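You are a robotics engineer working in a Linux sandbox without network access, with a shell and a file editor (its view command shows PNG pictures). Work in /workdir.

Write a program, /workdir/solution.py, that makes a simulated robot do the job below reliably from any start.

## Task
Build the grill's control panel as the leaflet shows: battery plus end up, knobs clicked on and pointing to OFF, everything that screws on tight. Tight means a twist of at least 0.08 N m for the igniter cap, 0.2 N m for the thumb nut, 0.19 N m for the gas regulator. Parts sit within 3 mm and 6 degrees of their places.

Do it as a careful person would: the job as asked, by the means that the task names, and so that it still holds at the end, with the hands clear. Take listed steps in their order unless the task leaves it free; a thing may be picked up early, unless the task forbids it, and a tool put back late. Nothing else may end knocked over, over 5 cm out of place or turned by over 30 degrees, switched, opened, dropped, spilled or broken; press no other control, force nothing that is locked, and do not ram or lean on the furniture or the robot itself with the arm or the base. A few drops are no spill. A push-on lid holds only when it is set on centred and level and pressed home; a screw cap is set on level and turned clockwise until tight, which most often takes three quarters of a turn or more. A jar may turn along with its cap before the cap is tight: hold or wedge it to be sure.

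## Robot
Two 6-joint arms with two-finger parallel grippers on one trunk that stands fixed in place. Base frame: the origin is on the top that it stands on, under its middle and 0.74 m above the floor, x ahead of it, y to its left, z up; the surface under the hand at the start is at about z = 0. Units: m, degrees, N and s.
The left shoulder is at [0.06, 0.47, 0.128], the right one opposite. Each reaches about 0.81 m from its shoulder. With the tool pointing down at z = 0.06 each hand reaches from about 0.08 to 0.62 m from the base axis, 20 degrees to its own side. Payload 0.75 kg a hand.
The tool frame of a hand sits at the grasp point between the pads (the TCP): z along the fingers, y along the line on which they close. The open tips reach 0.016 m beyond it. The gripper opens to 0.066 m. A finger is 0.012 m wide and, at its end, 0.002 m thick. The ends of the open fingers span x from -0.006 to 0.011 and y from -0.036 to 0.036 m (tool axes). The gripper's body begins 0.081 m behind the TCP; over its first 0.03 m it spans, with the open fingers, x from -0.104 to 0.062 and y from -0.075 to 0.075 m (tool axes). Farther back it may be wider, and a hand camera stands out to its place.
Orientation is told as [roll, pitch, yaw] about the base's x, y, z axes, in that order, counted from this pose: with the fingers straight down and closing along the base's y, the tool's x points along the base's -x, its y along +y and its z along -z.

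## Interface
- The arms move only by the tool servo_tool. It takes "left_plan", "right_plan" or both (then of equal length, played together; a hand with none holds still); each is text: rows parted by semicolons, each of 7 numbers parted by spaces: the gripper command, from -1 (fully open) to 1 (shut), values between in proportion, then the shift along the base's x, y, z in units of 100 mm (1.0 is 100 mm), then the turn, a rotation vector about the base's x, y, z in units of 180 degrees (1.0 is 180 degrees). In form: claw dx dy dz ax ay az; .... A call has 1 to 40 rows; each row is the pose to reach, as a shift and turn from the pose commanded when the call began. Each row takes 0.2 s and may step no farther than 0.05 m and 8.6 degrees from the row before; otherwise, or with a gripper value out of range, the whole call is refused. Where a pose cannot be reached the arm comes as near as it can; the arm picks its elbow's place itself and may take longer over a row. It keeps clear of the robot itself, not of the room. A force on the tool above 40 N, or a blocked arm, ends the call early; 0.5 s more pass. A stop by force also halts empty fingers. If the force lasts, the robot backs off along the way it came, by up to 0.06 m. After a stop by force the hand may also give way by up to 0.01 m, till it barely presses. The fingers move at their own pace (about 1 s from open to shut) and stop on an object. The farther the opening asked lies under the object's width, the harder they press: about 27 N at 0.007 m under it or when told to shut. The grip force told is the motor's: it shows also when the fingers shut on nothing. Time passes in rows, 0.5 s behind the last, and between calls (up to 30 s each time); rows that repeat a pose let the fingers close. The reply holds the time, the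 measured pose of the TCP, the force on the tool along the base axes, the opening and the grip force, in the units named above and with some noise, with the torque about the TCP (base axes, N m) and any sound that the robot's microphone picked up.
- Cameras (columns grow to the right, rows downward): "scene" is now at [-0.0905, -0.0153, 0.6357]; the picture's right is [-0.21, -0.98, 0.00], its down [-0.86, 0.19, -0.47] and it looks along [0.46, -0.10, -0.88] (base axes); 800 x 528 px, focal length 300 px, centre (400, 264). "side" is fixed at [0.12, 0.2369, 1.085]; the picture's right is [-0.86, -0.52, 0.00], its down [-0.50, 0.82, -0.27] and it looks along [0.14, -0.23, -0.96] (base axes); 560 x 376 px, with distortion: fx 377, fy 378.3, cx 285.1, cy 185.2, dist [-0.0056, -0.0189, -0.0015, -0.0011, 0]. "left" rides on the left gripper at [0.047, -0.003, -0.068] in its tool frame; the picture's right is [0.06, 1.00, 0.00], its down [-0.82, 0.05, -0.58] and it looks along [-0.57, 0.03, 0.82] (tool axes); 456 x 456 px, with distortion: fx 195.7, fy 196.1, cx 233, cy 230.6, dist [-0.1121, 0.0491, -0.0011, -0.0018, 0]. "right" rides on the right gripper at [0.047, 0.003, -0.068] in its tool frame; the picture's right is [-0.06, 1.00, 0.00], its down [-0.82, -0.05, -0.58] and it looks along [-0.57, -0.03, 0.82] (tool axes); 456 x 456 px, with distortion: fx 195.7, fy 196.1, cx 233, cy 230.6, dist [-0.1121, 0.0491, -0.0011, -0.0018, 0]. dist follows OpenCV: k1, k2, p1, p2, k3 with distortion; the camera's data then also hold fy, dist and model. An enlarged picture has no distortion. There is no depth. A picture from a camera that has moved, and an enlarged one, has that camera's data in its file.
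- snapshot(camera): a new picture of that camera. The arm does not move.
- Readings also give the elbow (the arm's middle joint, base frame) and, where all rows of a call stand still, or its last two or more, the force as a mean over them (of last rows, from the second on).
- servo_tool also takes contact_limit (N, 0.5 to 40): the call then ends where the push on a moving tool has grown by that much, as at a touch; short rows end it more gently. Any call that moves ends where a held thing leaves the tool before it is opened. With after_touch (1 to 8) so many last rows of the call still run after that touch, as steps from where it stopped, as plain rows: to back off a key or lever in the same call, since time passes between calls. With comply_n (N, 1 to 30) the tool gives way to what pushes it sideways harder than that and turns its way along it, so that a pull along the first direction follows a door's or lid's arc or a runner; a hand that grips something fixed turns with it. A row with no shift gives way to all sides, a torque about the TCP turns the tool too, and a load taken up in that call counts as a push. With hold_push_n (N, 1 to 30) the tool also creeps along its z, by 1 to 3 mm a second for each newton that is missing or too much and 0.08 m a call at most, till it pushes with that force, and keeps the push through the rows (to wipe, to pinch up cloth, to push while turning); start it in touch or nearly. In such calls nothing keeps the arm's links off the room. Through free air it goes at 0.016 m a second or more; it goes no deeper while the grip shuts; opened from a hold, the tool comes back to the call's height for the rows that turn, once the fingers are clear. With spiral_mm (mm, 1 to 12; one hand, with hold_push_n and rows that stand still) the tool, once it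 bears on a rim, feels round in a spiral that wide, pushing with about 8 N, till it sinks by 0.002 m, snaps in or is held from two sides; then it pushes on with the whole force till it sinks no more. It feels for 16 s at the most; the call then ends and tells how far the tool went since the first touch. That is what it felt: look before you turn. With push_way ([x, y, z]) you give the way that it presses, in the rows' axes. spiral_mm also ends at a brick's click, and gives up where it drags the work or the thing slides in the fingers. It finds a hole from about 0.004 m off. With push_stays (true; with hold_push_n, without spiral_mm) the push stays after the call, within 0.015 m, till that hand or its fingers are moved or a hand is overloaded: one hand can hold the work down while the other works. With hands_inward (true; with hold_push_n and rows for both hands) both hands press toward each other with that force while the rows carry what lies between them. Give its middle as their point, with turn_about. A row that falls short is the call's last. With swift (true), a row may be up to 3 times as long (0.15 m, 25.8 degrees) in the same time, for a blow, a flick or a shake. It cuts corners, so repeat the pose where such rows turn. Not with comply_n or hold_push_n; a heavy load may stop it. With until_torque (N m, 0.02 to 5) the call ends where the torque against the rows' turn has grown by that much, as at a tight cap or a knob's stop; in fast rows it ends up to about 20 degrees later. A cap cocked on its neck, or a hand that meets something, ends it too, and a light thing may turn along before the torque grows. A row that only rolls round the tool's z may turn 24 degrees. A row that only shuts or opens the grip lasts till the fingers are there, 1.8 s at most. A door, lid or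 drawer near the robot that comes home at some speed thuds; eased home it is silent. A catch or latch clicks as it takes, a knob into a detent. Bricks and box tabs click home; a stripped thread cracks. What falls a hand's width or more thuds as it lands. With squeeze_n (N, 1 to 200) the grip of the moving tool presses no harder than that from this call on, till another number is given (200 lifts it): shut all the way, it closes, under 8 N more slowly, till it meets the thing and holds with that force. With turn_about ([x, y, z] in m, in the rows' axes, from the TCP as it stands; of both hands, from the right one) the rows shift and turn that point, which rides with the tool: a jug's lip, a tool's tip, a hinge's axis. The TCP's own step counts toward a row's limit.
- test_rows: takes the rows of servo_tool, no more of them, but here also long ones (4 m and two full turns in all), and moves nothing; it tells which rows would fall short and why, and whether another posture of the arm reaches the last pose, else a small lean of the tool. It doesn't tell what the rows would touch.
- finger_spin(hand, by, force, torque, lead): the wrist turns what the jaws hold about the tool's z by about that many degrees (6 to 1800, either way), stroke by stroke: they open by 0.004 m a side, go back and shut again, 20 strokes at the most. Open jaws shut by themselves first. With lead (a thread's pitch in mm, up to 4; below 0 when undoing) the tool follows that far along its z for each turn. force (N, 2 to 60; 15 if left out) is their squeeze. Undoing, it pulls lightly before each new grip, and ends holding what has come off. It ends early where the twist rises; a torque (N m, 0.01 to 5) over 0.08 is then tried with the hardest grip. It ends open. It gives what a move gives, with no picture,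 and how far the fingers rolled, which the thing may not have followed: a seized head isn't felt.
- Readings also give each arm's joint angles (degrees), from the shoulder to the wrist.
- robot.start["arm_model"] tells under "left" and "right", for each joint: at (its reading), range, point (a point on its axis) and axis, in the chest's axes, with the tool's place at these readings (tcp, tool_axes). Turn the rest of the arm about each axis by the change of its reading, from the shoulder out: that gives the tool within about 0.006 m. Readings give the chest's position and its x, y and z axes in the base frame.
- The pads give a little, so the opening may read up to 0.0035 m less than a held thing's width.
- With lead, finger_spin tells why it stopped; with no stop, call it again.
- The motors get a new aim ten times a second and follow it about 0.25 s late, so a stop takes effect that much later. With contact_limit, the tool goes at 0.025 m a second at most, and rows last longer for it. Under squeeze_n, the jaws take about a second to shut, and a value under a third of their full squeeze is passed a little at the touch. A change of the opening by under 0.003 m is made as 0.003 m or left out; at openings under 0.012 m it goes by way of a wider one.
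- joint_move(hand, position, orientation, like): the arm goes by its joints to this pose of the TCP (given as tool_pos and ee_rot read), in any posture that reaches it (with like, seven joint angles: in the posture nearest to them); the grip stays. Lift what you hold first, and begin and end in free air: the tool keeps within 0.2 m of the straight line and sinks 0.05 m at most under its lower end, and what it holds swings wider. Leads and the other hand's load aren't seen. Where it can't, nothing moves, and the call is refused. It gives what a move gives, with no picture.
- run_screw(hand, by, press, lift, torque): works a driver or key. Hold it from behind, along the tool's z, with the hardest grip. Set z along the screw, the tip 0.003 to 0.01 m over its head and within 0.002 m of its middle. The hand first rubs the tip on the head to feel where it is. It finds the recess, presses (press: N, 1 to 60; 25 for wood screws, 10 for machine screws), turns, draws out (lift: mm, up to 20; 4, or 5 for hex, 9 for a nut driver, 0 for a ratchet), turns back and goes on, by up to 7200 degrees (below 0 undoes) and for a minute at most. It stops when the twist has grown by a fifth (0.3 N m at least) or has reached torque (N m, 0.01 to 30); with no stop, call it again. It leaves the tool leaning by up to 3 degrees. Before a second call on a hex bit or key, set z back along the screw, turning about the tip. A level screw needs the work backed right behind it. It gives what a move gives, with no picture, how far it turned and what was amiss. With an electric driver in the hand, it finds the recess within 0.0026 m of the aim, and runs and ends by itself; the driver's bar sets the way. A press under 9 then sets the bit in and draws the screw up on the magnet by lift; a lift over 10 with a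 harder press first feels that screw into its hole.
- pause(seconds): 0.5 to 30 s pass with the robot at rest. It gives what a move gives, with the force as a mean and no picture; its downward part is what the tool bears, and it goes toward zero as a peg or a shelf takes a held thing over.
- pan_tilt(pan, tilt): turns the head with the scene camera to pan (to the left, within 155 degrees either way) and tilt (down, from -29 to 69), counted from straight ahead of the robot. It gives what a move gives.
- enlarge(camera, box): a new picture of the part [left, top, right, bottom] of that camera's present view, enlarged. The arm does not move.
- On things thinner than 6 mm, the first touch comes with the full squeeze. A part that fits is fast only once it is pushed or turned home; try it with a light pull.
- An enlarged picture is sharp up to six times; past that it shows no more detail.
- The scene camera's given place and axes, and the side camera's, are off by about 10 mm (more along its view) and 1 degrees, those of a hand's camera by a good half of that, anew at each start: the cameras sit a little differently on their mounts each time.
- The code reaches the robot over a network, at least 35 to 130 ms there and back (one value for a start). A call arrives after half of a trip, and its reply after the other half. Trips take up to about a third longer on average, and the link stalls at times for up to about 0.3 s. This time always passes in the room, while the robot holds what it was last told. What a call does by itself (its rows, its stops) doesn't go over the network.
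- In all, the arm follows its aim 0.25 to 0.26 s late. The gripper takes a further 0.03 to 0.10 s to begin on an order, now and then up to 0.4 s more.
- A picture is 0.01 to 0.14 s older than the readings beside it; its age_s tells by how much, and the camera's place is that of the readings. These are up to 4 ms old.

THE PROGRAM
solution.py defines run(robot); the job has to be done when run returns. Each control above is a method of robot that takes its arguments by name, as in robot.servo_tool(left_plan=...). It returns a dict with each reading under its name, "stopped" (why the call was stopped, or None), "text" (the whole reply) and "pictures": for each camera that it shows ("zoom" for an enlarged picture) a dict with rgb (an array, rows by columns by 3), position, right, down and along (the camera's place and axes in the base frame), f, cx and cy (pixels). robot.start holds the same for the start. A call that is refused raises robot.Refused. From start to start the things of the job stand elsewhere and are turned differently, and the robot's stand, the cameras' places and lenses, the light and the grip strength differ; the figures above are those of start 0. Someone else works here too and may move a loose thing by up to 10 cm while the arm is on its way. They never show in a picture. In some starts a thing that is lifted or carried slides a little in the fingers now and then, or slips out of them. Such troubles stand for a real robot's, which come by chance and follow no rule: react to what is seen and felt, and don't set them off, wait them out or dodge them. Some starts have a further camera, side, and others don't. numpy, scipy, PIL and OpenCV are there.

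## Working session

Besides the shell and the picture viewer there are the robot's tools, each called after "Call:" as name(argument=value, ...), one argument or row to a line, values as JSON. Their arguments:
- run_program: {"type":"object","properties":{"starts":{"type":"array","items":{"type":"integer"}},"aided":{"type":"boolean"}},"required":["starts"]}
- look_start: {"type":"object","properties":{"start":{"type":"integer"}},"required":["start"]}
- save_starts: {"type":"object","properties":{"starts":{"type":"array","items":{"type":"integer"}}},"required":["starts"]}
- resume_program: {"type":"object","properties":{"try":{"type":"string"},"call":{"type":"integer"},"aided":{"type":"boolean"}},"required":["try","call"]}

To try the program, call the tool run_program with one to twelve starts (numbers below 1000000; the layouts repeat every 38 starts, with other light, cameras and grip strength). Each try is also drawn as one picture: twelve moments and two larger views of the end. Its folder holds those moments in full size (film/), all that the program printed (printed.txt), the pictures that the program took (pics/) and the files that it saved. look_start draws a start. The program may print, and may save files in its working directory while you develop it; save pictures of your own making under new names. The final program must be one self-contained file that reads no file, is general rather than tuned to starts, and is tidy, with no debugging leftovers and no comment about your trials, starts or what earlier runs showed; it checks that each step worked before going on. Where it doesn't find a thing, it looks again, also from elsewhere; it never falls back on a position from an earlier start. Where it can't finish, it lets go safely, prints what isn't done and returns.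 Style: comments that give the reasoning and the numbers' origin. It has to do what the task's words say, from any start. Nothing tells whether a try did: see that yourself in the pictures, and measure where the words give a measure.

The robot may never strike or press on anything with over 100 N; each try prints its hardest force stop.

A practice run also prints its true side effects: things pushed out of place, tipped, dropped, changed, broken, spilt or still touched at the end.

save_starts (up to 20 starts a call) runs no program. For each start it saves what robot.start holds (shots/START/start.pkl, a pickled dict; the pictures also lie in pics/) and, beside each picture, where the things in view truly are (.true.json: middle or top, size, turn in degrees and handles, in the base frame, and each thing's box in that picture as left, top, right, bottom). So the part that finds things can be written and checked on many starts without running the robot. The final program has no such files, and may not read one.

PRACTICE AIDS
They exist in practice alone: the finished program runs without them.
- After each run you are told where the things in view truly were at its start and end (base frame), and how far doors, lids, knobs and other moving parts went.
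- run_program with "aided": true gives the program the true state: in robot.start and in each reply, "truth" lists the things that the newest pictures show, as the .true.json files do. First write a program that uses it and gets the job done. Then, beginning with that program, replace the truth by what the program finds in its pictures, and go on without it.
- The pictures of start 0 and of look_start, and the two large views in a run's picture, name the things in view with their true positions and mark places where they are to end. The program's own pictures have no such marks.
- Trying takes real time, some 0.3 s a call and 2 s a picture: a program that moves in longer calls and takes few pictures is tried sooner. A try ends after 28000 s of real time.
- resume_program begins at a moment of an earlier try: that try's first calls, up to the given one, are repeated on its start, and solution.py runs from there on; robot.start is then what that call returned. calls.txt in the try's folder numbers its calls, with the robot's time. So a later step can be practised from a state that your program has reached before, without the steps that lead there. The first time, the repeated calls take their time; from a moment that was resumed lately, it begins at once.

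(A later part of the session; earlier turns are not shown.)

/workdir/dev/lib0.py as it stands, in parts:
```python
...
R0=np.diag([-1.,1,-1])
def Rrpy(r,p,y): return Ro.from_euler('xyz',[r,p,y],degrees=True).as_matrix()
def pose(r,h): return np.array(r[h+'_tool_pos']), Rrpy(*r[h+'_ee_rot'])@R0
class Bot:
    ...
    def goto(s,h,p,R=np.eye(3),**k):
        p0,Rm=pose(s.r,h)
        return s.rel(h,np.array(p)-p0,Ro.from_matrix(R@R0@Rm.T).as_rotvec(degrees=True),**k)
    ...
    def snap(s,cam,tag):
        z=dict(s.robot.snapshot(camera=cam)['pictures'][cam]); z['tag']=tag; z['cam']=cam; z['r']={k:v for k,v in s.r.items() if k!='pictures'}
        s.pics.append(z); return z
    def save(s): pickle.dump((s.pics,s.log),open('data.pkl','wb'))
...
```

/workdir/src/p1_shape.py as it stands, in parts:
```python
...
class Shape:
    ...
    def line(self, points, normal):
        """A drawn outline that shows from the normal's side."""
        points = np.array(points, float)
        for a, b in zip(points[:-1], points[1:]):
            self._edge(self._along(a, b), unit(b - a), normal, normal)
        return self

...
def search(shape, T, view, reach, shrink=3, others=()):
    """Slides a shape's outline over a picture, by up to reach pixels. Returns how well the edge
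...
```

View /workdir/start0/pics/000_scene.png

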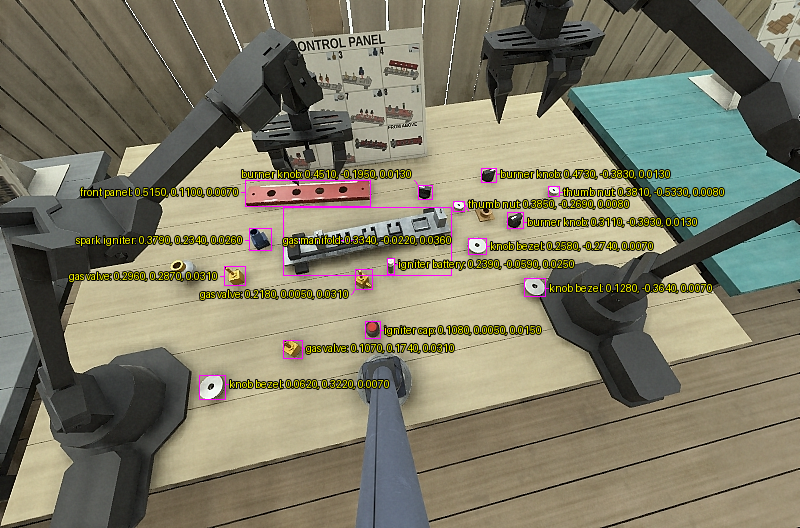

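```bash
cd /workdir; python3 -c "
import pickle,re
pics,log=pickle.load(open('runs/007_start0/data.pkl','rb'))
for z,yaw,out in log[2:]:
    print(z,yaw,[ (re.sub(r'.*fall short: ','',o.replace('\n',' '))[:70]) for o in out])
print(log[2][2][0]); print(log[3][2][1])
"; cat runs/007_start0/printed.txt | head -c 1500
```

```text
0.02 0 ['row 9, 10, 11, 12, 13, 14, 15, 16, 17, 18, 19, 20, 21, 22, 23, 24 (row', 'row 8, 9, 10, 11, 12, 13, 14, 15, 16, 17, 18, 19, 20, 21, 22, 23, 24 (', 'row 2, 3, 4, 5, 6, 7, 8, 9, 10, 11, 12, 13, 14, 15, 16, 17, 18, 19, 20', 'row 1, 2, 3, 4, 5, 6, 7, 8, 9, 10, 11, 12, 13, 14, 15, 16, 17, 18, 19,']
0.02 -90 ['row 9, 10, 11, 12, 13, 14, 15, 16, 17, 18, 19, 20, 21, 22, 23, 24 (row', 'row 9, 10, 11, 12, 13, 14, 15, 16, 17, 18, 19, 20, 21, 22, 23, 24 (row', 'row 2, 3, 4, 5, 6, 7, 8, 9, 10, 11, 12, 13, 14, 15, 16, 17, 18, 19, 20', 'row 1, 2, 3, 4, 5, 6, 7, 8, 9, 10, 11, 12, 13, 14, 15, 16, 17, 18, 19,']
0.02 -170 ['row 9, 10, 11, 12, 13, 14, 15, 16, 17, 18, 19, 20, 21, 22, 23, 24 (row', 'row 9, 10, 11, 12, 13, 14, 15, 16, 17, 18, 19, 20, 21, 22, 23, 24 (row', 'row 2, 3, 4, 5, 6, 7, 8, 9, 10, 11, 12, 13, 14, 15, 16, 17, 18, 19, 20', 'row 1, 2, 3, 4, 5, 6, 7, 8, 9, 10, 11, 12, 13, 14, 15, 16, 17, 18, 19,']
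0.02 90 ['row 8, 9, 10, 11, 12, 13, 14, 15, 16, 17, 18, 19, 20, 21, 22, 23, 24 (', 'row 8, 9, 10, 11, 12, 13, 14, 15, 16, 17, 18, 19, 20, 21, 22, 23, 24 (', 'row 1, 2, 3, 4, 5, 6, 7, 8, 9, 10, 11, 12, 13, 14, 15, 16, 17, 18, 19,', 'row 1, 2, 3, 4, 5, 6, 7, 8, 9, 10, 11, 12, 13, 14, 15, 16, 17, 18, 19,']
0.06 0 ['row 9, 10, 11, 12, 13, 14, 15, 16, 17, 18, 19, 20, 21, 22, 23, 24 (row', 'row 8, 9, 10, 11, 12, 13, 14, 15, 16, 17, 18, 19, 20, 21, 22, 23, 24 (', 'row 2, 3, 4, 5, 6, 7, 8, 9, 10, 11, 12, 13, 14, 15, 16, 17, 18, 19, 20', 'row 1, 2, 3, 4, 5, 6, 7, 8, 9, 10, 11, 12, 13, 14, 15, 16, 17, 18, 19,']
0.06 -90 ['row 9, 10, 11, 12, 13, 14, 15, 16, 17, 18, 19, 20, 21, 22, 23, 24 (row', 'row 9, 10, 11, 12, 13, 14, 15, 16, 17, 18, 19, 20, 21, 22, 23, 24 (row', 'row 2, 3, 4, 5, 6, 7, 8, 9, 10, 11, 12, 13, 14, 15, 16, 17, 18, 19, 20', 'row 1, 2, 3, 4, 5, 6, 7, 8, 9, 10, 11, 12, 13, 14, 15, 16, 17, 18, 19,']
0.06 -170 ['row 9, 10, 11, 12, 13, 14, 15, 16, 17, 18, 19, 20, 21, 22, 23, 24 (row', 'row 9, 10, 11, 12, 13, 14, 15, 16, 17, 18, 19, 20, 21, 22, 23, 24 (row', 'row 2, 3, 4, 5, 6, 7, 8, 9, 10, 11, 12, 13, 14, 15, 16, 17, 18, 19, 20', 'row 1, 2, 3, 4, 5, 6, 7, 8, 9, 10, 11, 12, 13, 14, 15, 16, 17, 18, 19,']
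0.06 90 ['row 8, 9, 10, 11, 12, 13, 14, 15, 16, 17, 18, 19, 20, 21, 22, 23, 24 (', 'row 8, 9, 10, 11, 12, 13, 14, 15, 16, 17, 18, 19, 20, 21, 22, 23, 24 (', 'row 1, 2, 3, 4, 5, 6, 7, 8, 9, 10, 11, 12, 13, 14, 15, 16, 17, 18, 19,', 'row 1, 2, 3, 4, 5, 6, 7, 8, 9, 10, 11, 12, 13, 14, 15, 16, 17, 18, 19,']
0.1 0 ['row 9, 10, 11, 12, 13, 14, 15, 16, 17, 18, 19, 20, 21, 22, 23, 24 (row', 'row 8, 9, 10, 11, 12, 13, 14, 15, 16, 17, 18, 19, 20, 21, 22, 23, 24 (', 'row 2, 3, 4, 5, 6, 7, 8, 9, 10, 11, 12, 13, 14, 15, 16, 17, 18, 19, 20', 'row 1, 2, 3, 4, 5, 6, 7, 8, 9, 10, 11, 12, 13, 14, 15, 16, 17, 18, 19,']
0.1 -90 ['row 9, 10, 11, 12, 13, 14, 15, 16, 17, 18, 19, 20, 21, 22, 23, 24 (row', 'row 9, 10, 11, 12, 13, 14, 15, 16, 17, 18, 19, 20, 21, 22, 23, 24 (row', 'row 2, 3, 4, 5, 6, 7, 8, 9, 10, 11, 12, 13, 14, 15, 16, 17, 18, 19, 20', 'row 1, 2, 3, 4, 5, 6, 7, 8, 9, 10, 11, 12, 13, 14, 15, 16, 17, 18, 19,']
0.1 -170 ['row 9, 10, 11, 12, 13, 14, 15, 16, 17, 18, 19, 20, 21, 22, 23, 24 (row', 'row 9, 10, 11, 12, 13, 14, 15, 16, 17, 18, 19, 20, 21, 22, 23, 24 (row', 'row 2, 3, 4, 5, 6, 7, 8, 9, 10, 11, 12, 13, 14, 15, 16, 17, 18, 19, 20', 'row 1, 2, 3, 4, 5, 6, 7, 8, 9, 10, 11, 12, 13, 14, 15, 16, 17, 18, 19,']
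0.1 90 ['row 8, 9, 10, 11, 12, 13, 14, 15, 16, 17, 18, 19, 20, 21, 22, 23, 24 (', 'row 8, 9, 10, 11, 12, 13, 14, 15, 16, 17, 18, 19, 20, 21, 22, 23, 24 (', 'row 1, 2, 3, 4, 5, 6, 7, 8, 9, 10, 11, 12, 13, 14, 15, 16, 17, 18, 19,', 'row 1, 2, 3, 4, 5, 6, 7, 8, 9, 10, 11, 12, 13, 14, 15, 16, 17, 18, 19,']
0.15 0 ['row 9, 10, 11, 12, 13, 14, 15, 16, 17, 18, 19, 20, 21, 22, 23, 24 (row', 'row 8, 9, 10, 11, 12, 13, 14, 15, 16, 17, 18, 19, 20, 21, 22, 23, 24 (', 'row 1, 2, 3, 4, 5, 6, 7, 8, 9, 10, 11, 12, 13, 14, 15, 16, 17, 18, 19,', 'row 1, 2, 3, 4, 5, 6, 7, 8, 9, 10, 11, 12, 13, 14, 15, 16, 17, 18, 19,']
0.15 -90 ['row 9, 10, 11, 12, 13, 14, 15, 16, 17, 18, 19, 20, 21, 22, 23, 24 (row', 'row 9, 10, 11, 12, 13, 14, 15, 16, 17, 18, 19, 20, 21, 22, 23, 24 (row', 'row 2, 3, 4, 5, 6, 7, 8, 9, 10, 11, 12, 13, 14, 15, 16, 17, 18, 19, 20', 'row 1, 2, 3, 4, 5, 6, 7, 8, 9, 10, 11, 12, 13, 14, 15, 16, 17, 18, 19,']
0.15 -170 ['row 9, 10, 11, 12, 13, 14, 15, 16, 17, 18, 19, 20, 21, 22, 23, 24 (row', 'row 9, 10, 11, 12, 13, 14, 15, 16, 17, 18, 19, 20, 21, 22, 23, 24 (row', 'row 2, 3, 4, 5, 6, 7, 8, 9, 10, 11, 12, 13, 14, 15, 16, 17, 18, 19, 20', 'row 1, 2, 3, 4, 5, 6, 7, 8, 9, 10, 11, 12, 13, 14, 15, 16, 17, 18, 19,']
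0.15 90 ['row 8, 9, 10, 11, 12, 13, 14, 15, 16, 17, 18, 19, 20, 21, 22, 23, 24 (', 'row 8, 9, 10, 11, 12, 13, 14, 15, 16, 17, 18, 19, 20, 21, 22, 23, 24 (', 'row 1, 2, 3, 4, 5, 6, 7, 8, 9, 10, 11, 12, 13, 14, 15, 16, 17, 18, 19,', 'row 1, 2, 3, 4, 5, 6, 7, 8, 9, 10, 11, 12, 13, 14, 15, 16, 17, 18, 19,']
0.2 0 ['row 9, 10, 11, 12, 13, 14, 15, 16, 17, 18, 19, 20, 21, 22, 23, 24 (row', 'row 8, 9, 10, 11, 12, 13, 14, 15, 16, 17, 18, 19, 20, 21, 22, 23, 24 (', 'row 1, 2, 3, 4, 5, 6, 7, 8, 9, 10, 11, 12, 13, 14, 15, 16, 17, 18, 19,', 'row 1, 2, 3, 4, 5, 6, 7, 8, 9, 10, 11, 12, 13, 14, 15, 16, 17, 18, 19,']
0.2 -90 ['row 9, 10, 11, 12, 13, 14, 15, 16, 17, 18, 19, 20, 21, 22, 23, 24 (row', 'row 9, 10, 11, 12, 13, 14, 15, 16, 17, 18, 19, 20, 21, 22, 23, 24 (row', 'row 2, 3, 4, 5, 6, 7, 8, 9, 10, 11, 12, 13, 14, 15, 16, 17, 18, 19, 20', 'row 1, 2, 3, 4, 5, 6, 7, 8, 9, 10, 11, 12, 13, 14, 15, 16, 17, 18, 19,']
0.2 -170 ['row 9, 10, 11, 12, 13, 14, 15, 16, 17, 18, 19, 20, 21, 22, 23, 24 (row', 'row 9, 10, 11, 12, 13, 14, 15, 16, 17, 18, 19, 20, 21, 22, 23, 24 (row', 'row 2, 3, 4, 5, 6, 7, 8, 9, 10, 11, 12, 13, 14, 15, 16, 17, 18, 19, 20', 'row 1, 2, 3, 4, 5, 6, 7, 8, 9, 10, 11, 12, 13, 14, 15, 16, 17, 18, 19,']
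0.2 90 ['row 8, 9, 10, 11, 12, 13, 14, 15, 16, 17, 18, 19, 20, 21, 22, 23, 24 (', 'row 8, 9, 10, 11, 12, 13, 14, 15, 16, 17, 18, 19, 20, 21, 22, 23, 24 (', 'row 1, 2, 3, 4, 5, 6, 7, 8, 9, 10, 11, 12, 13, 14, 15, 16, 17, 18, 19,', 'row 1, 2, 3, 4, 5, 6, 7, 8, 9, 10, 11, 12, 13, 14, 15, 16, 17, 18, 19,']
left hand would fall short: row 9, 10, 11, 12, 13, 14, 15, 16, 17, 18, 19, 20, 21, 22, 23, 24 (row 9: the arm would meet the robot's body; short by 0.013 m and 0.0 degrees; no clear posture reaches th
left hand would fall short: row 9, 10, 11, 12, 13, 14, 15, 16, 17, 18, 19, 20, 21, 22, 23, 24 (row 9: the arm would meet the robot's body; short by 0.009 m and 0.0 degrees; no clear posture reaches th
{'stopped': None, 'text': "left hand would fall short: row 9, 10, 11, 12, 13, 14, 15, 16, 17, 18, 19, 20, 21, 22, 23, 24 (row 9: the arm would meet the robot's body; short by 0.013 m and 0.0 degrees; no clear posture reaches the last pose from here)", 'left hand would fall short': "row 9, 10, 11, 12, 13, 14, 15, 16, 17, 18, 19, 20, 21, 22, 23, 24 (row 9: the arm would meet the robot's body; short by 0.013 m and 0.0 degrees; no clear posture reaches the last pose from here)", 'pictures': {}}
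32.57918977737427
```

```bash
cd /workdir; python3 -c "
import pickle,re
pics,log=pickle.load(open('runs/007_start0/data.pkl','rb'))
for z,yaw,out in log[2:]:
    if z in(.02,.2): print(z,yaw,[ re.sub(r'.*\(row','',o)[:75] for o in out])
print(log[1][3]['text'])
import json
s=pickle.load(open('shots/0/start.pkl','rb')); print(s.keys()); print(s['arm_model']['left'])
"; cat dev/lay.py
```

```text
0.02 0 [" 9: the arm would meet the robot's body; short by 0.013 m and 0.0 degrees; ", " 8: the arm would meet the robot's body; short by 0.005 m and 0.0 degrees; ", " 2: the arm would meet the robot's body; short by 0.012 m and 0.0 degrees; ", " 1: the arm would meet the robot's body; short by 0.123 m and 0.0 degrees; "]
0.02 -90 [" 9: the arm would meet the robot's body; short by 0.006 m and 0.0 degrees; ", " 9: the arm would meet the robot's body; short by 0.009 m and 0.0 degrees; ", " 2: the arm would meet the robot's body; short by 0.006 m and 0.0 degrees; ", " 1: the arm would meet the robot's body; short by 0.119 m and 33.0 degrees;"]
0.02 -170 [" 9: the arm would meet the robot's body; short by 0.006 m and 0.0 degrees; ", " 9: the arm would meet the robot's body; short by 0.01 m and 0.0 degrees; n", " 2: the arm would meet the robot's body; short by 0.006 m and 0.0 degrees; ", " 1: the arm would meet the robot's body; short by 0.115 m and 59.0 degrees;"]
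0.02 90 [" 8: the arm would meet the robot's body; short by 0.004 m and 0.0 degrees; ", " 8: the arm would meet the robot's body; short by 0.007 m and 0.0 degrees; ", " 1: the arm would meet the robot's body; short by 0.005 m and 2.0 degrees; ", " 1: the arm would meet the robot's body; short by 0.125 m and 34.0 degrees;"]
0.2 0 [" 9: the arm would meet the robot's body; short by 0.013 m and 0.0 degrees; ", " 8: the arm would meet the robot's body; short by 0.005 m and 0.0 degrees; ", " 1: the arm would meet the robot's body; short by 0.004 m and 0.0 degrees; ", " 1: the arm would meet the robot's body; short by 0.114 m and 0.0 degrees; "]
0.2 -90 [" 9: the arm would meet the robot's body; short by 0.006 m and 0.0 degrees; ", " 9: the arm would meet the robot's body; short by 0.009 m and 0.0 degrees; ", " 2: the arm would meet the robot's body; short by 0.006 m and 0.0 degrees; ", " 1: the arm would meet the robot's body; short by 0.11 m and 33.0 degrees; "]
0.2 -170 [" 9: the arm would meet the robot's body; short by 0.006 m and 0.0 degrees; ", " 9: the arm would meet the robot's body; short by 0.01 m and 0.0 degrees; n", " 2: the arm would meet the robot's body; short by 0.006 m and 0.0 degrees; ", " 1: the arm would meet the robot's body; short by 0.107 m and 59.0 degrees;"]
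0.2 90 [" 8: the arm would meet the robot's body; short by 0.004 m and 0.0 degrees; ", " 8: the arm would meet the robot's body; short by 0.007 m and 0.0 degrees; ", " 1: the arm would meet the robot's body; short by 0.005 m and 2.0 degrees; ", " 1: the arm would meet the robot's body; short by 0.116 m and 34.0 degrees;"]
time_s: 3.6
left_tool_pos: [0.2992, 0.2993, 0.1543]
left_ee_rot: [-0.2, 0.2, 0.1]
left_ft_force: [4.5, -3.6, 0.7]
left_torque: [0.14, 0.09, -0.01]
left_width: 0.066
left_finger_force: 0.0
left_joint angles: [35.3, -10.3, 0.0, 115.8, 0.4, 74.6, 35.3]
left_elbow: [0.064, 0.467, 0.4341]
right_tool_pos: [0.2995, -0.4504, 0.2494]
right_ee_rot: [0.4, 0.4, -0.1]
right_ft_force: [5.0, -0.1, 3.5]
right_torque: [-0.05, 0.13, -0.01]
right_width: 0.066
right_finger_force: 0.2
right_joint angles: [4.3, -22.1, 0.0, 108.1, 0.5, 94.4, 4.4]
right_elbow: [0.003, -0.474, 0.428]
left joints allow a turn about the tool's z of: [210.0, -140.0]
chest position: [0.0, 0.0, 0.1281]
chest axes: [[1.0, 0.0, 0.0], [0.0, 1.0, 0.0], [0.0, 0.0, 1.0]]
head pan, tilt: [-12.4, 62.1]
dict_keys(['stopped', 'text', 'time_s', 'left_tool_pos', 'left_ee_rot', 'left_ft_force', 'left_torque', 'left_width', 'left_finger_force', 'left_joint angles', 'left_elbow', 'right_tool_pos', 'right_ee_rot', 'right_ft_force', 'right_torque', 'right_width', 'right_finger_force', 'right_joint angles', 'right_elbow', 'chest position', 'chest axes', 'head pan, tilt', 'pictures', 'arm_model'])
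{'at': [55.35, 35.69, 0.0, 38.03, 0.02, 107.31, 54.94], 'range': [[-175.0, 175.0], [-104.0, 70.0], [0.0, 0.0], [2.0, 178.0], [-175.0, 175.0], [-105.0, 126.0], [-175.0, 175.0]], 'point': [[0.06, 0.47, -0.048], [0.06, 0.47, 0.0], [0.06, 0.47, 0.0], [0.187, 0.2862, 0.209], [0.2961, 0.1283, 0.265], [0.3507, 0.0494, 0.2931], [0.3496, 0.0509, 0.1884]], 'axis': [[0.0, 0.0, -1.0], [0.8226, 0.5686, 0.0], [0.0, 0.0, 0.0], [0.8226, 0.5686, 0.0], [-0.5457, 0.7896, -0.2804], [0.8227, 0.5685, -0.0003], [0.0105, -0.0146, 0.9998]], 'slides': [False, False, False, False, False, False, False], 'tcp': [0.3487, 0.0523, 0.0934], 'tool_axes': [[-0.9999, 0.0064, 0.0098], [0.0066, 0.9999, 0.0145], [-0.0097, 0.0146, -0.9998]]}
import pickle, json, numpy as np, cv2, glob
ims=[]
for s in range(20):
    d=pickle.load(open(f'shots/{s}/start.pkl','rb'))
    th={}
    for f in glob.glob(f'shots/{s}/pics/*.true.json'):
        for t in json.load(open(f))['things']:
            th[(t['name'],tuple(t['centre']))]=t
    print(s, list(d['pictures']), d['head pan, tilt'], d['pictures']['scene']['position'], d['pictures']['scene']['f'], d['arm_model']['left']['point'][1], d['arm_model']['right']['point'][1], d['chest position'])
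    print('    ', '; '.join(f"{t['name'].split()[-1]} {t['centre'][0]:.2f},{t['centre'][1]:.2f},{t['yaw']:.0f}" + (f" T{t['tilt']}" if t['tilt'] else '') for k,t in sorted(th.items())))
    if s<20:
        print('    ', sorted(set((t['name'],tuple(t['size'])) for t in th.values()))) if s<3 else None
    ims.append(d['pictures']['scene']['rgb'])
for k in range(0,20,4):
    m=np.vstack([np.hstack(ims[k:k+2]),np.hstack(ims[k+2:k+4])])
    cv2.imwrite(f'dev/m{k}.png',m[...,::-1])
```

```bash
cd /workdir; cat > dev/allparts.py <<'E'
import pickle, json, numpy as np, glob
def things(s):
    th={}
    for f in glob.glob(f'/workdir/shots/{s}/pics/*.true.json'):
        for t in json.load(open(f))['things']:
            th[(t['name'],tuple(t['centre']))]=t
    return list(th.values())
E
python3 -c "
import sys; sys.path.insert(0,'dev')
from allparts import *
import cv2
im=np.full((760,1400,3),255,np.uint8)
P=lambda x,y:(int(700-y*1000),int(680-x*1000))
col=dict(valve=(0,160,220),igniter=(255,0,0),bezel=(128,128,128),knob=(0,0,0),nut=(200,0,200),battery=(0,160,0),cap=(0,0,255),panel=(0,0,150),manifold=(100,100,0))
for s in range(20):
    T=things(s); 
    print(s,len(T),' '.join(f\"{t['name'].split()[-1]}({t['centre'][0]:.3f},{t['centre'][1]:.3f})\" for t in T if t['centre'][0]<.18 and abs(t['centre'][1])<.47))
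    for t in T:
        cv2.circle(im,P(*t['centre'][:2]),5,col[t['name'].split()[-1]],-1)
for y in(.47,-.47):
    for r in(100,599): cv2.circle(im,P(.06,y),r,(0,0,0),1)
cv2.circle(im,P(0,0),174,(0,0,255),1); cv2.line(im,P(.122,-.47),P(.122,.47),(0,0,255),1)
cv2.imwrite('dev/v.png',im)
"
```

```text
0 16 valve(0.107,0.174) bezel(0.062,0.322) bezel(0.128,-0.364) cap(0.108,0.005)
1 16 bezel(0.084,-0.059) igniter(0.106,0.194) nut(0.160,0.006) cap(0.175,-0.342)
2 16 valve(0.078,0.336) bezel(0.096,-0.022) valve(0.161,0.149) knob(0.149,-0.203) nut(0.093,-0.254)
3 16 knob(0.096,-0.240)
4 16 bezel(0.179,0.236) bezel(0.161,0.142) bezel(0.016,0.158) battery(0.171,-0.008) knob(0.109,0.021) knob(0.145,-0.188) nut(0.160,0.292) nut(0.075,-0.222) cap(0.172,-0.055)
5 16 valve(0.176,0.220) bezel(0.172,0.148) bezel(0.117,0.067) igniter(0.132,0.316)
6 16 bezel(0.173,-0.072) igniter(0.090,0.169) battery(0.089,0.020) knob(0.042,-0.220) nut(0.041,0.100) cap(0.154,-0.250)
7 16 valve(0.089,0.301) bezel(0.102,-0.010) knob(0.168,-0.146) nut(0.160,0.004)
8 16 valve(0.179,0.142) bezel(0.138,-0.018) igniter(0.104,0.273)
9 16 knob(0.132,-0.305)
10 16 valve(0.074,0.149) bezel(0.167,0.150) knob(0.167,-0.094)
11 16 bezel(0.126,0.199) nut(0.147,-0.059)
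12 16 valve(0.145,0.324) valve(0.042,0.148) knob(0.130,0.052) nut(0.147,-0.318)
13 16 bezel(0.088,-0.017) nut(0.023,-0.194)
14 16 bezel(0.151,-0.273) nut(0.043,-0.094)
15 16 valve(0.098,0.339) igniter(0.069,0.245) battery(0.127,0.105) knob(0.124,-0.303)
16 16 valve(0.095,0.149) bezel(0.044,0.260) bezel(0.145,-0.045) battery(0.178,0.008) knob(0.026,-0.304) cap(0.077,-0.177)
17 16 valve(0.166,-0.023) knob(0.177,-0.156) cap(0.038,-0.117)
18 16 bezel(0.174,-0.029) bezel(0.174,0.239) knob(0.105,-0.160)
19 16 bezel(0.085,0.302) knob(0.136,-0.312)
```

View /workdir/dev/v.png

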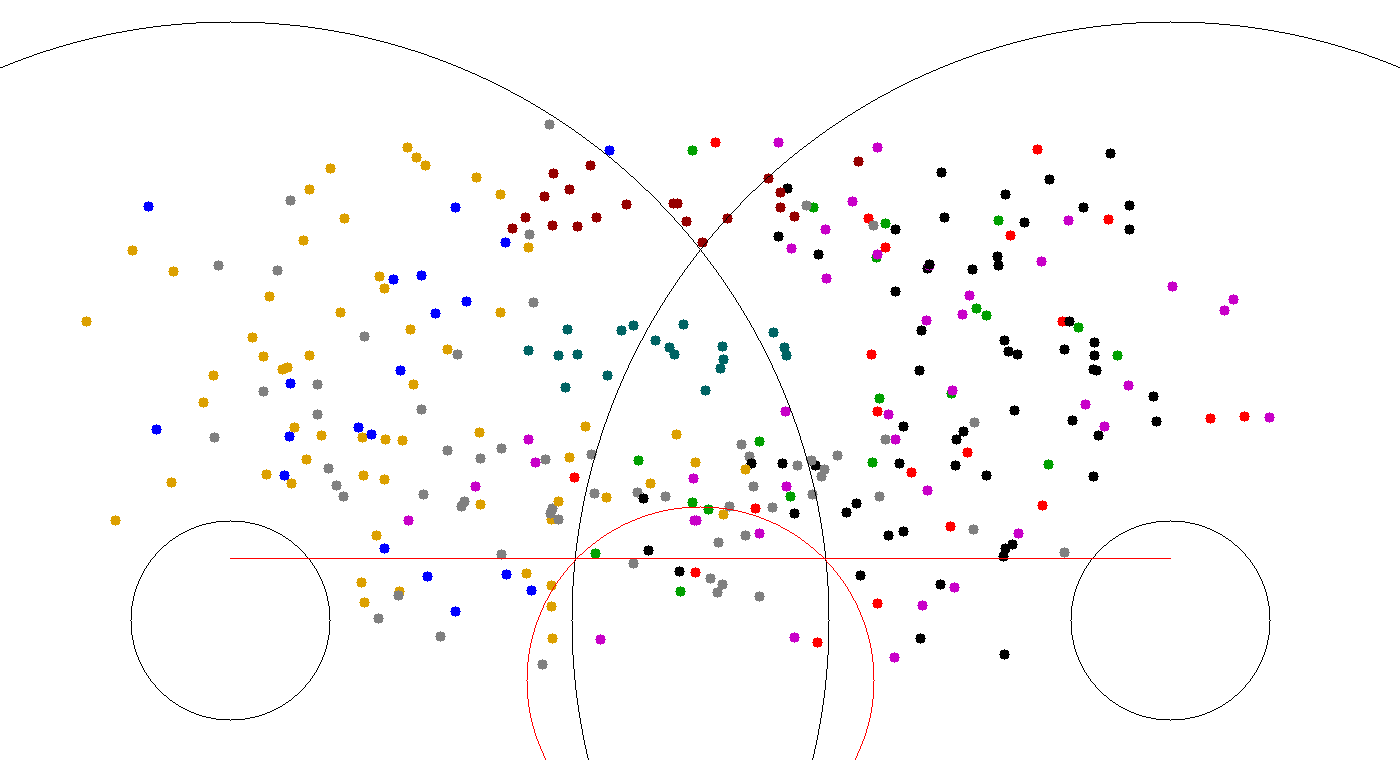

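```bash
cd /workdir; cat > solution.py <<'E'
import sys,re; sys.path.insert(0,'/workdir/dev')
from lib0 import *
def run(robot):
    b=Bot(robot); t0=time.time()
    b.goto('right',[0.3,-0.45,0.25]); b.goto('left',[0.3,0.3,0.15])
    p0,Rm=pose(b.r,'left'); f=open('map.txt','w')
    def row(p,R): return "-1 "+" ".join(f"{v:.4f}" for v in [*((np.array(p)-p0)*10),*(Ro.from_matrix(R@R0@Rm.T).as_rotvec(degrees=True)/180)])
    def sweep(y,z,R):
        xs=[0.26-0.01*k for k in range(40)]
        r=robot.test_rows(left_plan=";".join(row([x,y,z],R) for x in xs))
        m=re.search(r'\(row (\d+): (.*?); short by ([\d.]+) m and ([\d.]+)',r['text'])
        if not m: return 'ok'
        return f"{xs[int(m[1])-1]+float(m[3]):.3f}"+('' if 'body' in m[2] else '['+m[2][:22]+']')
    ys=(0,.04,.08,.12,.16,.2,.24,.28,.32,.36)
    print('ys',ys,file=f)
    for name,R,z in [('down',Rrpy(0,0,0),.02),('down-90',Rrpy(0,0,-90),.02),('p15',Rrpy(0,15,0),.02),('p30',Rrpy(0,30,0),.02),('p45',Rrpy(0,45,0),.02),('p60',Rrpy(0,60,0),.02),
         ('r-30',Rrpy(0,-30,-90),.02),('r-60',Rrpy(0,-60,-90),.02),('down.3',Rrpy(0,0,0),.3),('p-30',Rrpy(0,-30,0),.02)]:
        print(name,[sweep(y,z,R) for y in ys],file=f,flush=True)
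    r=b.goto('left',[0.22,0.25,0.1]); r=b.goto('left',[0.0,0.25,0.1]); print(r['text'],file=f)
    b.snap('scene','a')
    try:
        r=robot.joint_move(hand='left',position=[0.04,0.25,0.1],orientation=[0,0,-90]); print(r['text'],file=f)
    except Exception as e: print(repr(e),file=f)
    b.save()
E
```

```text
(no output)
```

Call:
run_program(
  starts=[0],
)

```text
start 0: the program ran to its end; ended at 17 s after 106 calls; force stops 0; side effects: none; picture: runs/008_start0/film.png
truly, at the start (base frame, m): gas manifold middle [0.334, -0.022, 0.036], turned -88.0 degrees; gas valve middle [0.107, 0.174, 0.031], turned -41.0 degrees; knob bezel middle [0.062, 0.322, 0.007], turned -112.0 degrees; gas valve middle [0.218, 0.005, 0.031], turned 135.0 degrees; knob bezel middle [0.258, -0.274, 0.007], turned 110.0 degrees; gas valve middle [0.296, 0.287, 0.031], turned -85.0 degrees; knob bezel middle [0.128, -0.364, 0.007], turned 174.0 degrees; spark igniter middle [0.379, 0.234, 0.026], turned 108.0 degrees; igniter battery middle [0.239, -0.059, 0.025], turned 58.0 degrees; front panel middle [0.515, 0.11, 0.007], turned 82.0 degrees; burner knob middle [0.451, -0.195, 0.013], turned -26.0 degrees; burner knob middle [0.473, -0.383, 0.013], turned -172.0 degrees; burner knob middle [0.311, -0.393, 0.013], turned 17.0 degrees; thumb nut middle [0.385, -0.269, 0.008], turned 143.0 degrees; thumb nut middle [0.381, -0.533, 0.008], turned 136.0 degrees; igniter cap middle [0.108, 0.005, 0.015], turned -161.0 degrees
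truly, at the end (base frame, m): gas manifold middle [0.334, -0.022, 0.036], turned -88.0 degrees; gas valve middle [0.107, 0.174, 0.031], turned -41.0 degrees; knob bezel middle [0.062, 0.322, 0.007], turned -112.0 degrees; gas valve middle [0.218, 0.005, 0.031], turned 135.0 degrees; knob bezel middle [0.258, -0.274, 0.007], turned 110.0 degrees; gas valve middle [0.296, 0.287, 0.031], turned -85.0 degrees; knob bezel middle [0.128, -0.363, 0.007], turned 174.0 degrees; spark igniter middle [0.379, 0.234, 0.026], turned 108.0 degrees; igniter battery middle [0.239, -0.059, 0.025], turned 58.0 degrees; front panel middle [0.515, 0.11, 0.007], turned 82.0 degrees; burner knob middle [0.451, -0.195, 0.013], turned -26.0 degrees; burner knob middle [0.473, -0.383, 0.013], turned -172.0 degrees; burner knob middle [0.311, -0.393, 0.013], turned 17.0 degrees; thumb nut middle [0.385, -0.269, 0.008], turned 143.0 degrees; thumb nut middle [0.381, -0.533, 0.008], turned 136.0 degrees; igniter cap middle [0.108, 0.005, 0.015], turned -161.0 degrees
```

```bash
cd /workdir; cat runs/008_start0/map.txt
```

```text
ys (0, 0.04, 0.08, 0.12, 0.16, 0.2, 0.24, 0.28, 0.32, 0.36)
down ['0.173', '0.164', '0.154', '0.145', '0.136', '0.126', '0.116', '0.107', '0.162', '0.195']
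down-90 ['0.166', '0.156', '0.148', '0.138', '0.129', '0.120', '0.110', '0.100', '0.091', '0.204']
p15 ['0.121', '0.111', '0.103', '0.093', '0.084', '0.074', '0.065', '0.055', '0.149', '0.181']
p30 ['0.073', '0.065', '0.054', '0.044', '0.035', '0.025', '0.016', '0.006', '0.134', '0.168']
p45 ['0.055', '0.066', '0.045', '0.003', '-0.008', '-0.016', '-0.026', '-0.035', '0.121', '0.166']
p60 ['0.059', '0.070', '0.045', '-0.030', '-0.040', '-0.048', '-0.058', '-0.067', '0.109', '0.165']
r-30 ['0.142', '0.134', '0.124', '0.115', '0.105', '0.096', '0.086', '0.135', '0.189', '0.236']
r-60 ['0.126', '0.116', '0.107', '0.098', '0.091[joint 6 at its end (1 ]', '0.111[joint 6 at its end (1 ]', '0.179', '0.192', '0.237', '0.244']
down.3 ['0.288[joint 5 at its end (1 ]', '0.164', '0.154', '0.145', '0.135', '0.126', '0.116', '0.108', '0.097', '0.089']
p-30 ['0.278', '0.261', '0.253', '0.244', '0.234', '0.225', '0.216', '0.206', '0.204', '0.223']
time_s: 16.7
left_tool_pos: [0.1146, 0.2498, 0.0993]
left_ee_rot: [0.0, -0.7, 0.0]
left_ft_force: [1.3, -5.3, -1.4]
left_torque: [-0.2, 0.02, 0.02]
left_width: 0.066
left_finger_force: 0.1
left_joint angles: [76.6, -19.4, 0.0, 135.4, -0.7, 63.8, 76.9]
left_elbow: [0.0499, 0.512, 0.431]
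left hand out of reach, approached as far as the arm can: row 3 (row 3: the arm would meet the robot's body; short by 0.005 m and 0.0 degrees)
right_tool_pos: [0.2983, -0.4507, 0.2494]
right_ee_rot: [0.3, 0.1, -0.1]
right_ft_force: [2.9, 0.4, 1.6]
right_torque: [-0.03, 0.1, 0.0]
right_width: 0.066
right_finger_force: 0.0
right_joint angles: [4.4, -22.5, 0.0, 108.4, 0.3, 94.2, 4.4]
right_elbow: [0.001, -0.4748, 0.428]
left joints allow a turn about the tool's z of: [250.0, -90.0]
chest position: [0.0, 0.0, 0.1281]
chest axes: [[1.0, 0.0, 0.0], [0.0, 1.0, 0.0], [0.0, 0.0, 1.0]]
head pan, tilt: [-12.4, 62.1]
Refused('it found no way there; nothing moved')
```

```bash
cd /workdir; cat > solution.py <<'E'
import sys,re; sys.path.insert(0,'/workdir/dev')
from lib0 import *
def run(robot):
    b=Bot(robot); t0=time.time()
    b.goto('right',[0.3,-0.35,0.2]); b.goto('left',[0.3,0.35,0.2]); f=open('map.txt','w')
    def sweep(h,rad,z,sign=1,tilt=0):
        p0,Rm=pose(b.r,h); s=1 if h=='left' else -1
        def row(p,R): return "-1 "+" ".join(f"{v:.4f}" for v in [*((np.array(p)-p0)*10),*(Ro.from_matrix(R@R0@Rm.T).as_rotvec(degrees=True)/180)])
        an=[sign*(50+3*k) for k in range(40)]
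        r=robot.test_rows(**{h+'_plan':";".join(row([.06+rad*np.cos(np.radians(a)),s*(.47-rad*np.sin(np.radians(a))),z],Rrpy(0,tilt,-s*a)) for a in an)})
        m=re.search(r'\(row (\d+): (.*?); short by ([\d.]+) m and ([\d.]+)',r['text'])
        if not m: return 'ok'
        return f"{an[int(m[1])-1]-sign*np.degrees(float(m[3])/rad):.1f}"+('' if 'body' in m[2] else '['+m[2][:22]+']')+(' '+r['text'][-60:] if rad==.3 and z==.02 else '')
    for pan,tilt in (None,None),(0,60),(40,30),(-40,69):
        if pan is not None: robot.pan_tilt(pan=pan,tilt=tilt)
        for h in('left','right'):
            print(pan,h,[sweep(h,rad,z) for rad,z in((.2,.02),(.3,.02),(.45,.02),(.55,.02),(.3,.25))],'out',sweep(h,.3,.1,-1),file=f,flush=True)
    b.save()
E
```

```text
(no output)
```

Call:
run_program(
  starts=[6],
)

```text
start 6: the program ran to its end; ended at 13 s after 53 calls; force stops 0; side effects: none; picture: runs/009_start6/film.png
truly, at the start (base frame, m): gas manifold middle [0.29, -0.005, 0.036], turned -90.0 degrees; gas valve middle [0.206, 0.434, 0.031], turned -73.0 degrees; knob bezel middle [0.296, 0.383, 0.007], turned 20.0 degrees; gas valve middle [0.331, 0.253, 0.031], turned -71.0 degrees; knob bezel middle [0.188, 0.063, 0.007], turned 165.0 degrees; gas valve middle [0.503, 0.224, 0.031], turned 128.0 degrees; knob bezel middle [0.173, -0.072, 0.007], turned 175.0 degrees; spark igniter middle [0.09, 0.169, 0.026], turned -75.0 degrees; igniter battery middle [0.089, 0.02, 0.025], turned 95.0 degrees; front panel middle [0.438, -0.002, 0.007], turned 107.0 degrees; burner knob middle [0.042, -0.22, 0.013], turned -51.0 degrees; burner knob middle [0.325, -0.394, 0.013], turned 15.0 degrees; burner knob middle [0.215, -0.255,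 0.013], turned -74.0 degrees; thumb nut middle [0.419, -0.341, 0.008], turned 44.0 degrees; thumb nut middle [0.041, 0.1, 0.008], turned 145.0 degrees; igniter cap middle [0.154, -0.25, 0.015], turned 17.0 degrees
truly, at the end (base frame, m): gas manifold middle [0.29, -0.005, 0.036], turned -90.0 degrees; gas valve middle [0.206, 0.434, 0.031], turned -73.0 degrees; knob bezel middle [0.296, 0.383, 0.007], turned 20.0 degrees; gas valve middle [0.331, 0.253, 0.031], turned -71.0 degrees; knob bezel middle [0.188, 0.063, 0.007], turned 165.0 degrees; gas valve middle [0.503, 0.224, 0.031], turned 128.0 degrees; knob bezel middle [0.173, -0.072, 0.007], turned 175.0 degrees; spark igniter middle [0.09, 0.169, 0.026], turned -75.0 degrees; igniter battery middle [0.089, 0.02, 0.025], turned 95.0 degrees; front panel middle [0.438, -0.002, 0.007], turned 107.0 degrees; burner knob middle [0.042, -0.22, 0.013], turned -51.0 degrees; burner knob middle [0.325, -0.394, 0.013], turned 15.0 degrees; burner knob middle [0.215, -0.255, 0.013], turned -74.0 degrees; thumb nut middle [0.419, -0.341, 0.008], turned 44.0 degrees; thumb nut middle [0.041, 0.1, 0.008], turned 145.0 degrees; igniter cap middle [0.154, -0.25, 0.015], turned 17.0 degrees
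```

```bash
cd /workdir; cat runs/009_start6/map.txt
```

```text
None left ['77.7', '77.3 0 degrees; no clear posture reaches the last pose from here)', '77.2', '77.2', '77.3'] out -64.9
None right ['77.7', '77.5 0 degrees; no clear posture reaches the last pose from here)', '77.2', '77.2', '77.5'] out -65.1
0 left ['77.7', '77.3 0 degrees; no clear posture reaches the last pose from here)', '77.2', '77.2', '77.3'] out -64.9
0 right ['77.7', '77.5 0 degrees; no clear posture reaches the last pose from here)', '77.2', '77.2', '77.5'] out -65.1
40 left ['77.7', '77.3 0 degrees; no clear posture reaches the last pose from here)', '77.2', '77.2', '77.3'] out -64.9
40 right ['77.7', '77.5 0 degrees; no clear posture reaches the last pose from here)', '77.2', '77.2', '77.5'] out -65.1
-40 left ['77.7', '77.3 0 degrees; no clear posture reaches the last pose from here)', '77.2', '77.2', '77.3'] out -64.9
-40 right ['77.7', '77.5 0 degrees; no clear posture reaches the last pose from here)', '77.2', '77.2', '77.5'] out -65.1
```

```bash
cd /workdir
python3 -c "
import pickle
for r in ('002_start0','005_start38'):
    try:
        pics,log=pickle.load(open(f'runs/{r}/data.pkl','rb')); print([p['tag'] for p in pics])
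    except Exception as e: print(e)
"; ls runs/002_start0 runs/002_start0/pics; cat dev/showd.py dev/mont.py
```

```text
[Errno 2] No such file or directory: 'runs/002_start0/data.pkl'
['reg0s', 'reg0', 'reg1s', 'reg1', 'reg2s', 'reg2', 'reg3s', 'reg3', 'reg4s', 'reg4', 'valve0s', 'valve0', 'valve1s', 'valve1', 'valve2s', 'valve2', 'valve3s', 'valve3', 'valve4s', 'valve4', 'igniter0s', 'igniter0', 'igniter1s', 'igniter1', 'igniter2s', 'igniter2', 'igniter3s', 'igniter3', 'igniter4s', 'igniter4', 'valveb0s', 'valveb0', 'valveb1s', 'valveb1', 'valveb2s', 'valveb2', 'valveb3s', 'valveb3', 'valveb4s', 'valveb4', 'battery0s', 'battery0', 'battery1s', 'battery1', 'battery2s', 'battery2', 'battery3s', 'battery3', 'battery4s', 'battery4', 'cap0s', 'cap0', 'cap1s', 'cap1', 'cap2s', 'cap2', 'cap3s', 'cap3', 'cap4s', 'cap4', 'bezel0s', 'bezel0', 'bezel1s', 'bezel1', 'bezel2s', 'bezel2', 'bezel3s', 'bezel3', 'bezel4s', 'bezel4', 'knob0s', 'knob0', 'knob1s', 'knob1', 'knob2s', 'knob2', 'knob3s', 'knob3', 'knob4s', 'knob4', 'nut0s', 'nut0', 'nut1s', 'nut1', 'nut2s', 'nut2', 'nut3s', 'nut3', 'nut4s', 'nut4', 'stand0s', 'stand0', 'stand1s', 'stand1', 'stand2s', 'stand2', 'stand3s', 'stand3', 'stand4s', 'stand4', 'man0.14_0s', 'man0.14_0', 'man0.14_1s', 'man0.14_1', 'man0.14_2s', 'man0.14_2', 'man0.14_3s', 'man0.14_3', 'man0.08_0s', 'man0.08_0', 'man0.08_1s', 'man0.08_1', 'man0.08_2s', 'man0.08_2', 'man0.08_3s', 'man0.08_3', 'man0.02_0s', 'man0.02_0', 'man0.02_1s', 'man0.02_1', 'man0.02_2s', 'man0.02_2', 'man0.02_3s', 'man0.02_3', 'man-0.04_0s', 'man-0.04_0', 'man-0.04_1s', 'man-0.04_1', 'man-0.04_2s', 'man-0.04_2', 'man-0.04_3s', 'man-0.04_3', 'man-0.1_0s', 'man-0.1_0', 'man-0.1_1s', 'man-0.1_1', 'man-0.1_2s', 'man-0.1_2', 'man-0.1_3s', 'man-0.1_3', 'man-0.17_0s', 'man-0.17_0', 'man-0.17_1s',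 'man-0.17_1', 'man-0.17_2s', 'man-0.17_2', 'man-0.17_3s', 'man-0.17_3', 'sman300', 'sman340', 'sman380', 'sman420', 'span']
runs/002_start0:
calls.txt
film
film.png
pics
printed.txt
solution.py

runs/002_start0/pics:
000_left.json
000_left.png
000_right.json
000_right.png
000_scene.json
000_scene.png
000_side.json
000_side.png
002_zoom.json
002_zoom.png
003_zoom.json
003_zoom.png
004_zoom.json
004_zoom.png
005_zoom.json
005_zoom.png
006_zoom.json
006_zoom.png
007_zoom.json
007_zoom.png
008_zoom.json
008_zoom.png
import sys,pickle,re
sys.path.insert(0,'/workdir/dev')
from mont import mont
pics,log=pickle.load(open(sys.argv[1]+'/data.pkl','rb'))
sel=[p for p in pics if re.fullmatch(sys.argv[2],p['tag'])]
mont([p['rgb'][...,::-1] for p in sel],int(sys.argv[3]),labels=[p['tag'] for p in sel])
import sys, cv2, numpy as np
def mont(ims, cols, out='/workdir/dev/v.png', labels=None):
    h=max(i.shape[0] for i in ims); w=max(i.shape[1] for i in ims)
    rows=(len(ims)+cols-1)//cols
    M=np.zeros((rows*h,cols*w,3),np.uint8)
    for k,i in enumerate(ims):
        i=np.ascontiguousarray(i).copy()
        if labels: cv2.putText(i,str(labels[k]),(3,13),0,0.45,(255,0,255),1)
        M[k//cols*h:k//cols*h+i.shape[0],k%cols*w:k%cols*w+i.shape[1]]=i
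    cv2.imwrite(out,M)
if __name__=='__main__':
    f=sys.argv[2:]; mont([cv2.imread(x) for x in f],int(sys.argv[1]),labels=[x.split('/')[-1][:-4] for x in f])
```

```bash
cd /workdir; python3 dev/mont.py 3 runs/002_start0/pics/00[2-7]_zoom.png; cp dev/v.png dev/v2.png; python3 dev/showd.py runs/005_start38 '(reg|cap|stand|valve)[13]' 4
```

```text
(no output)
```

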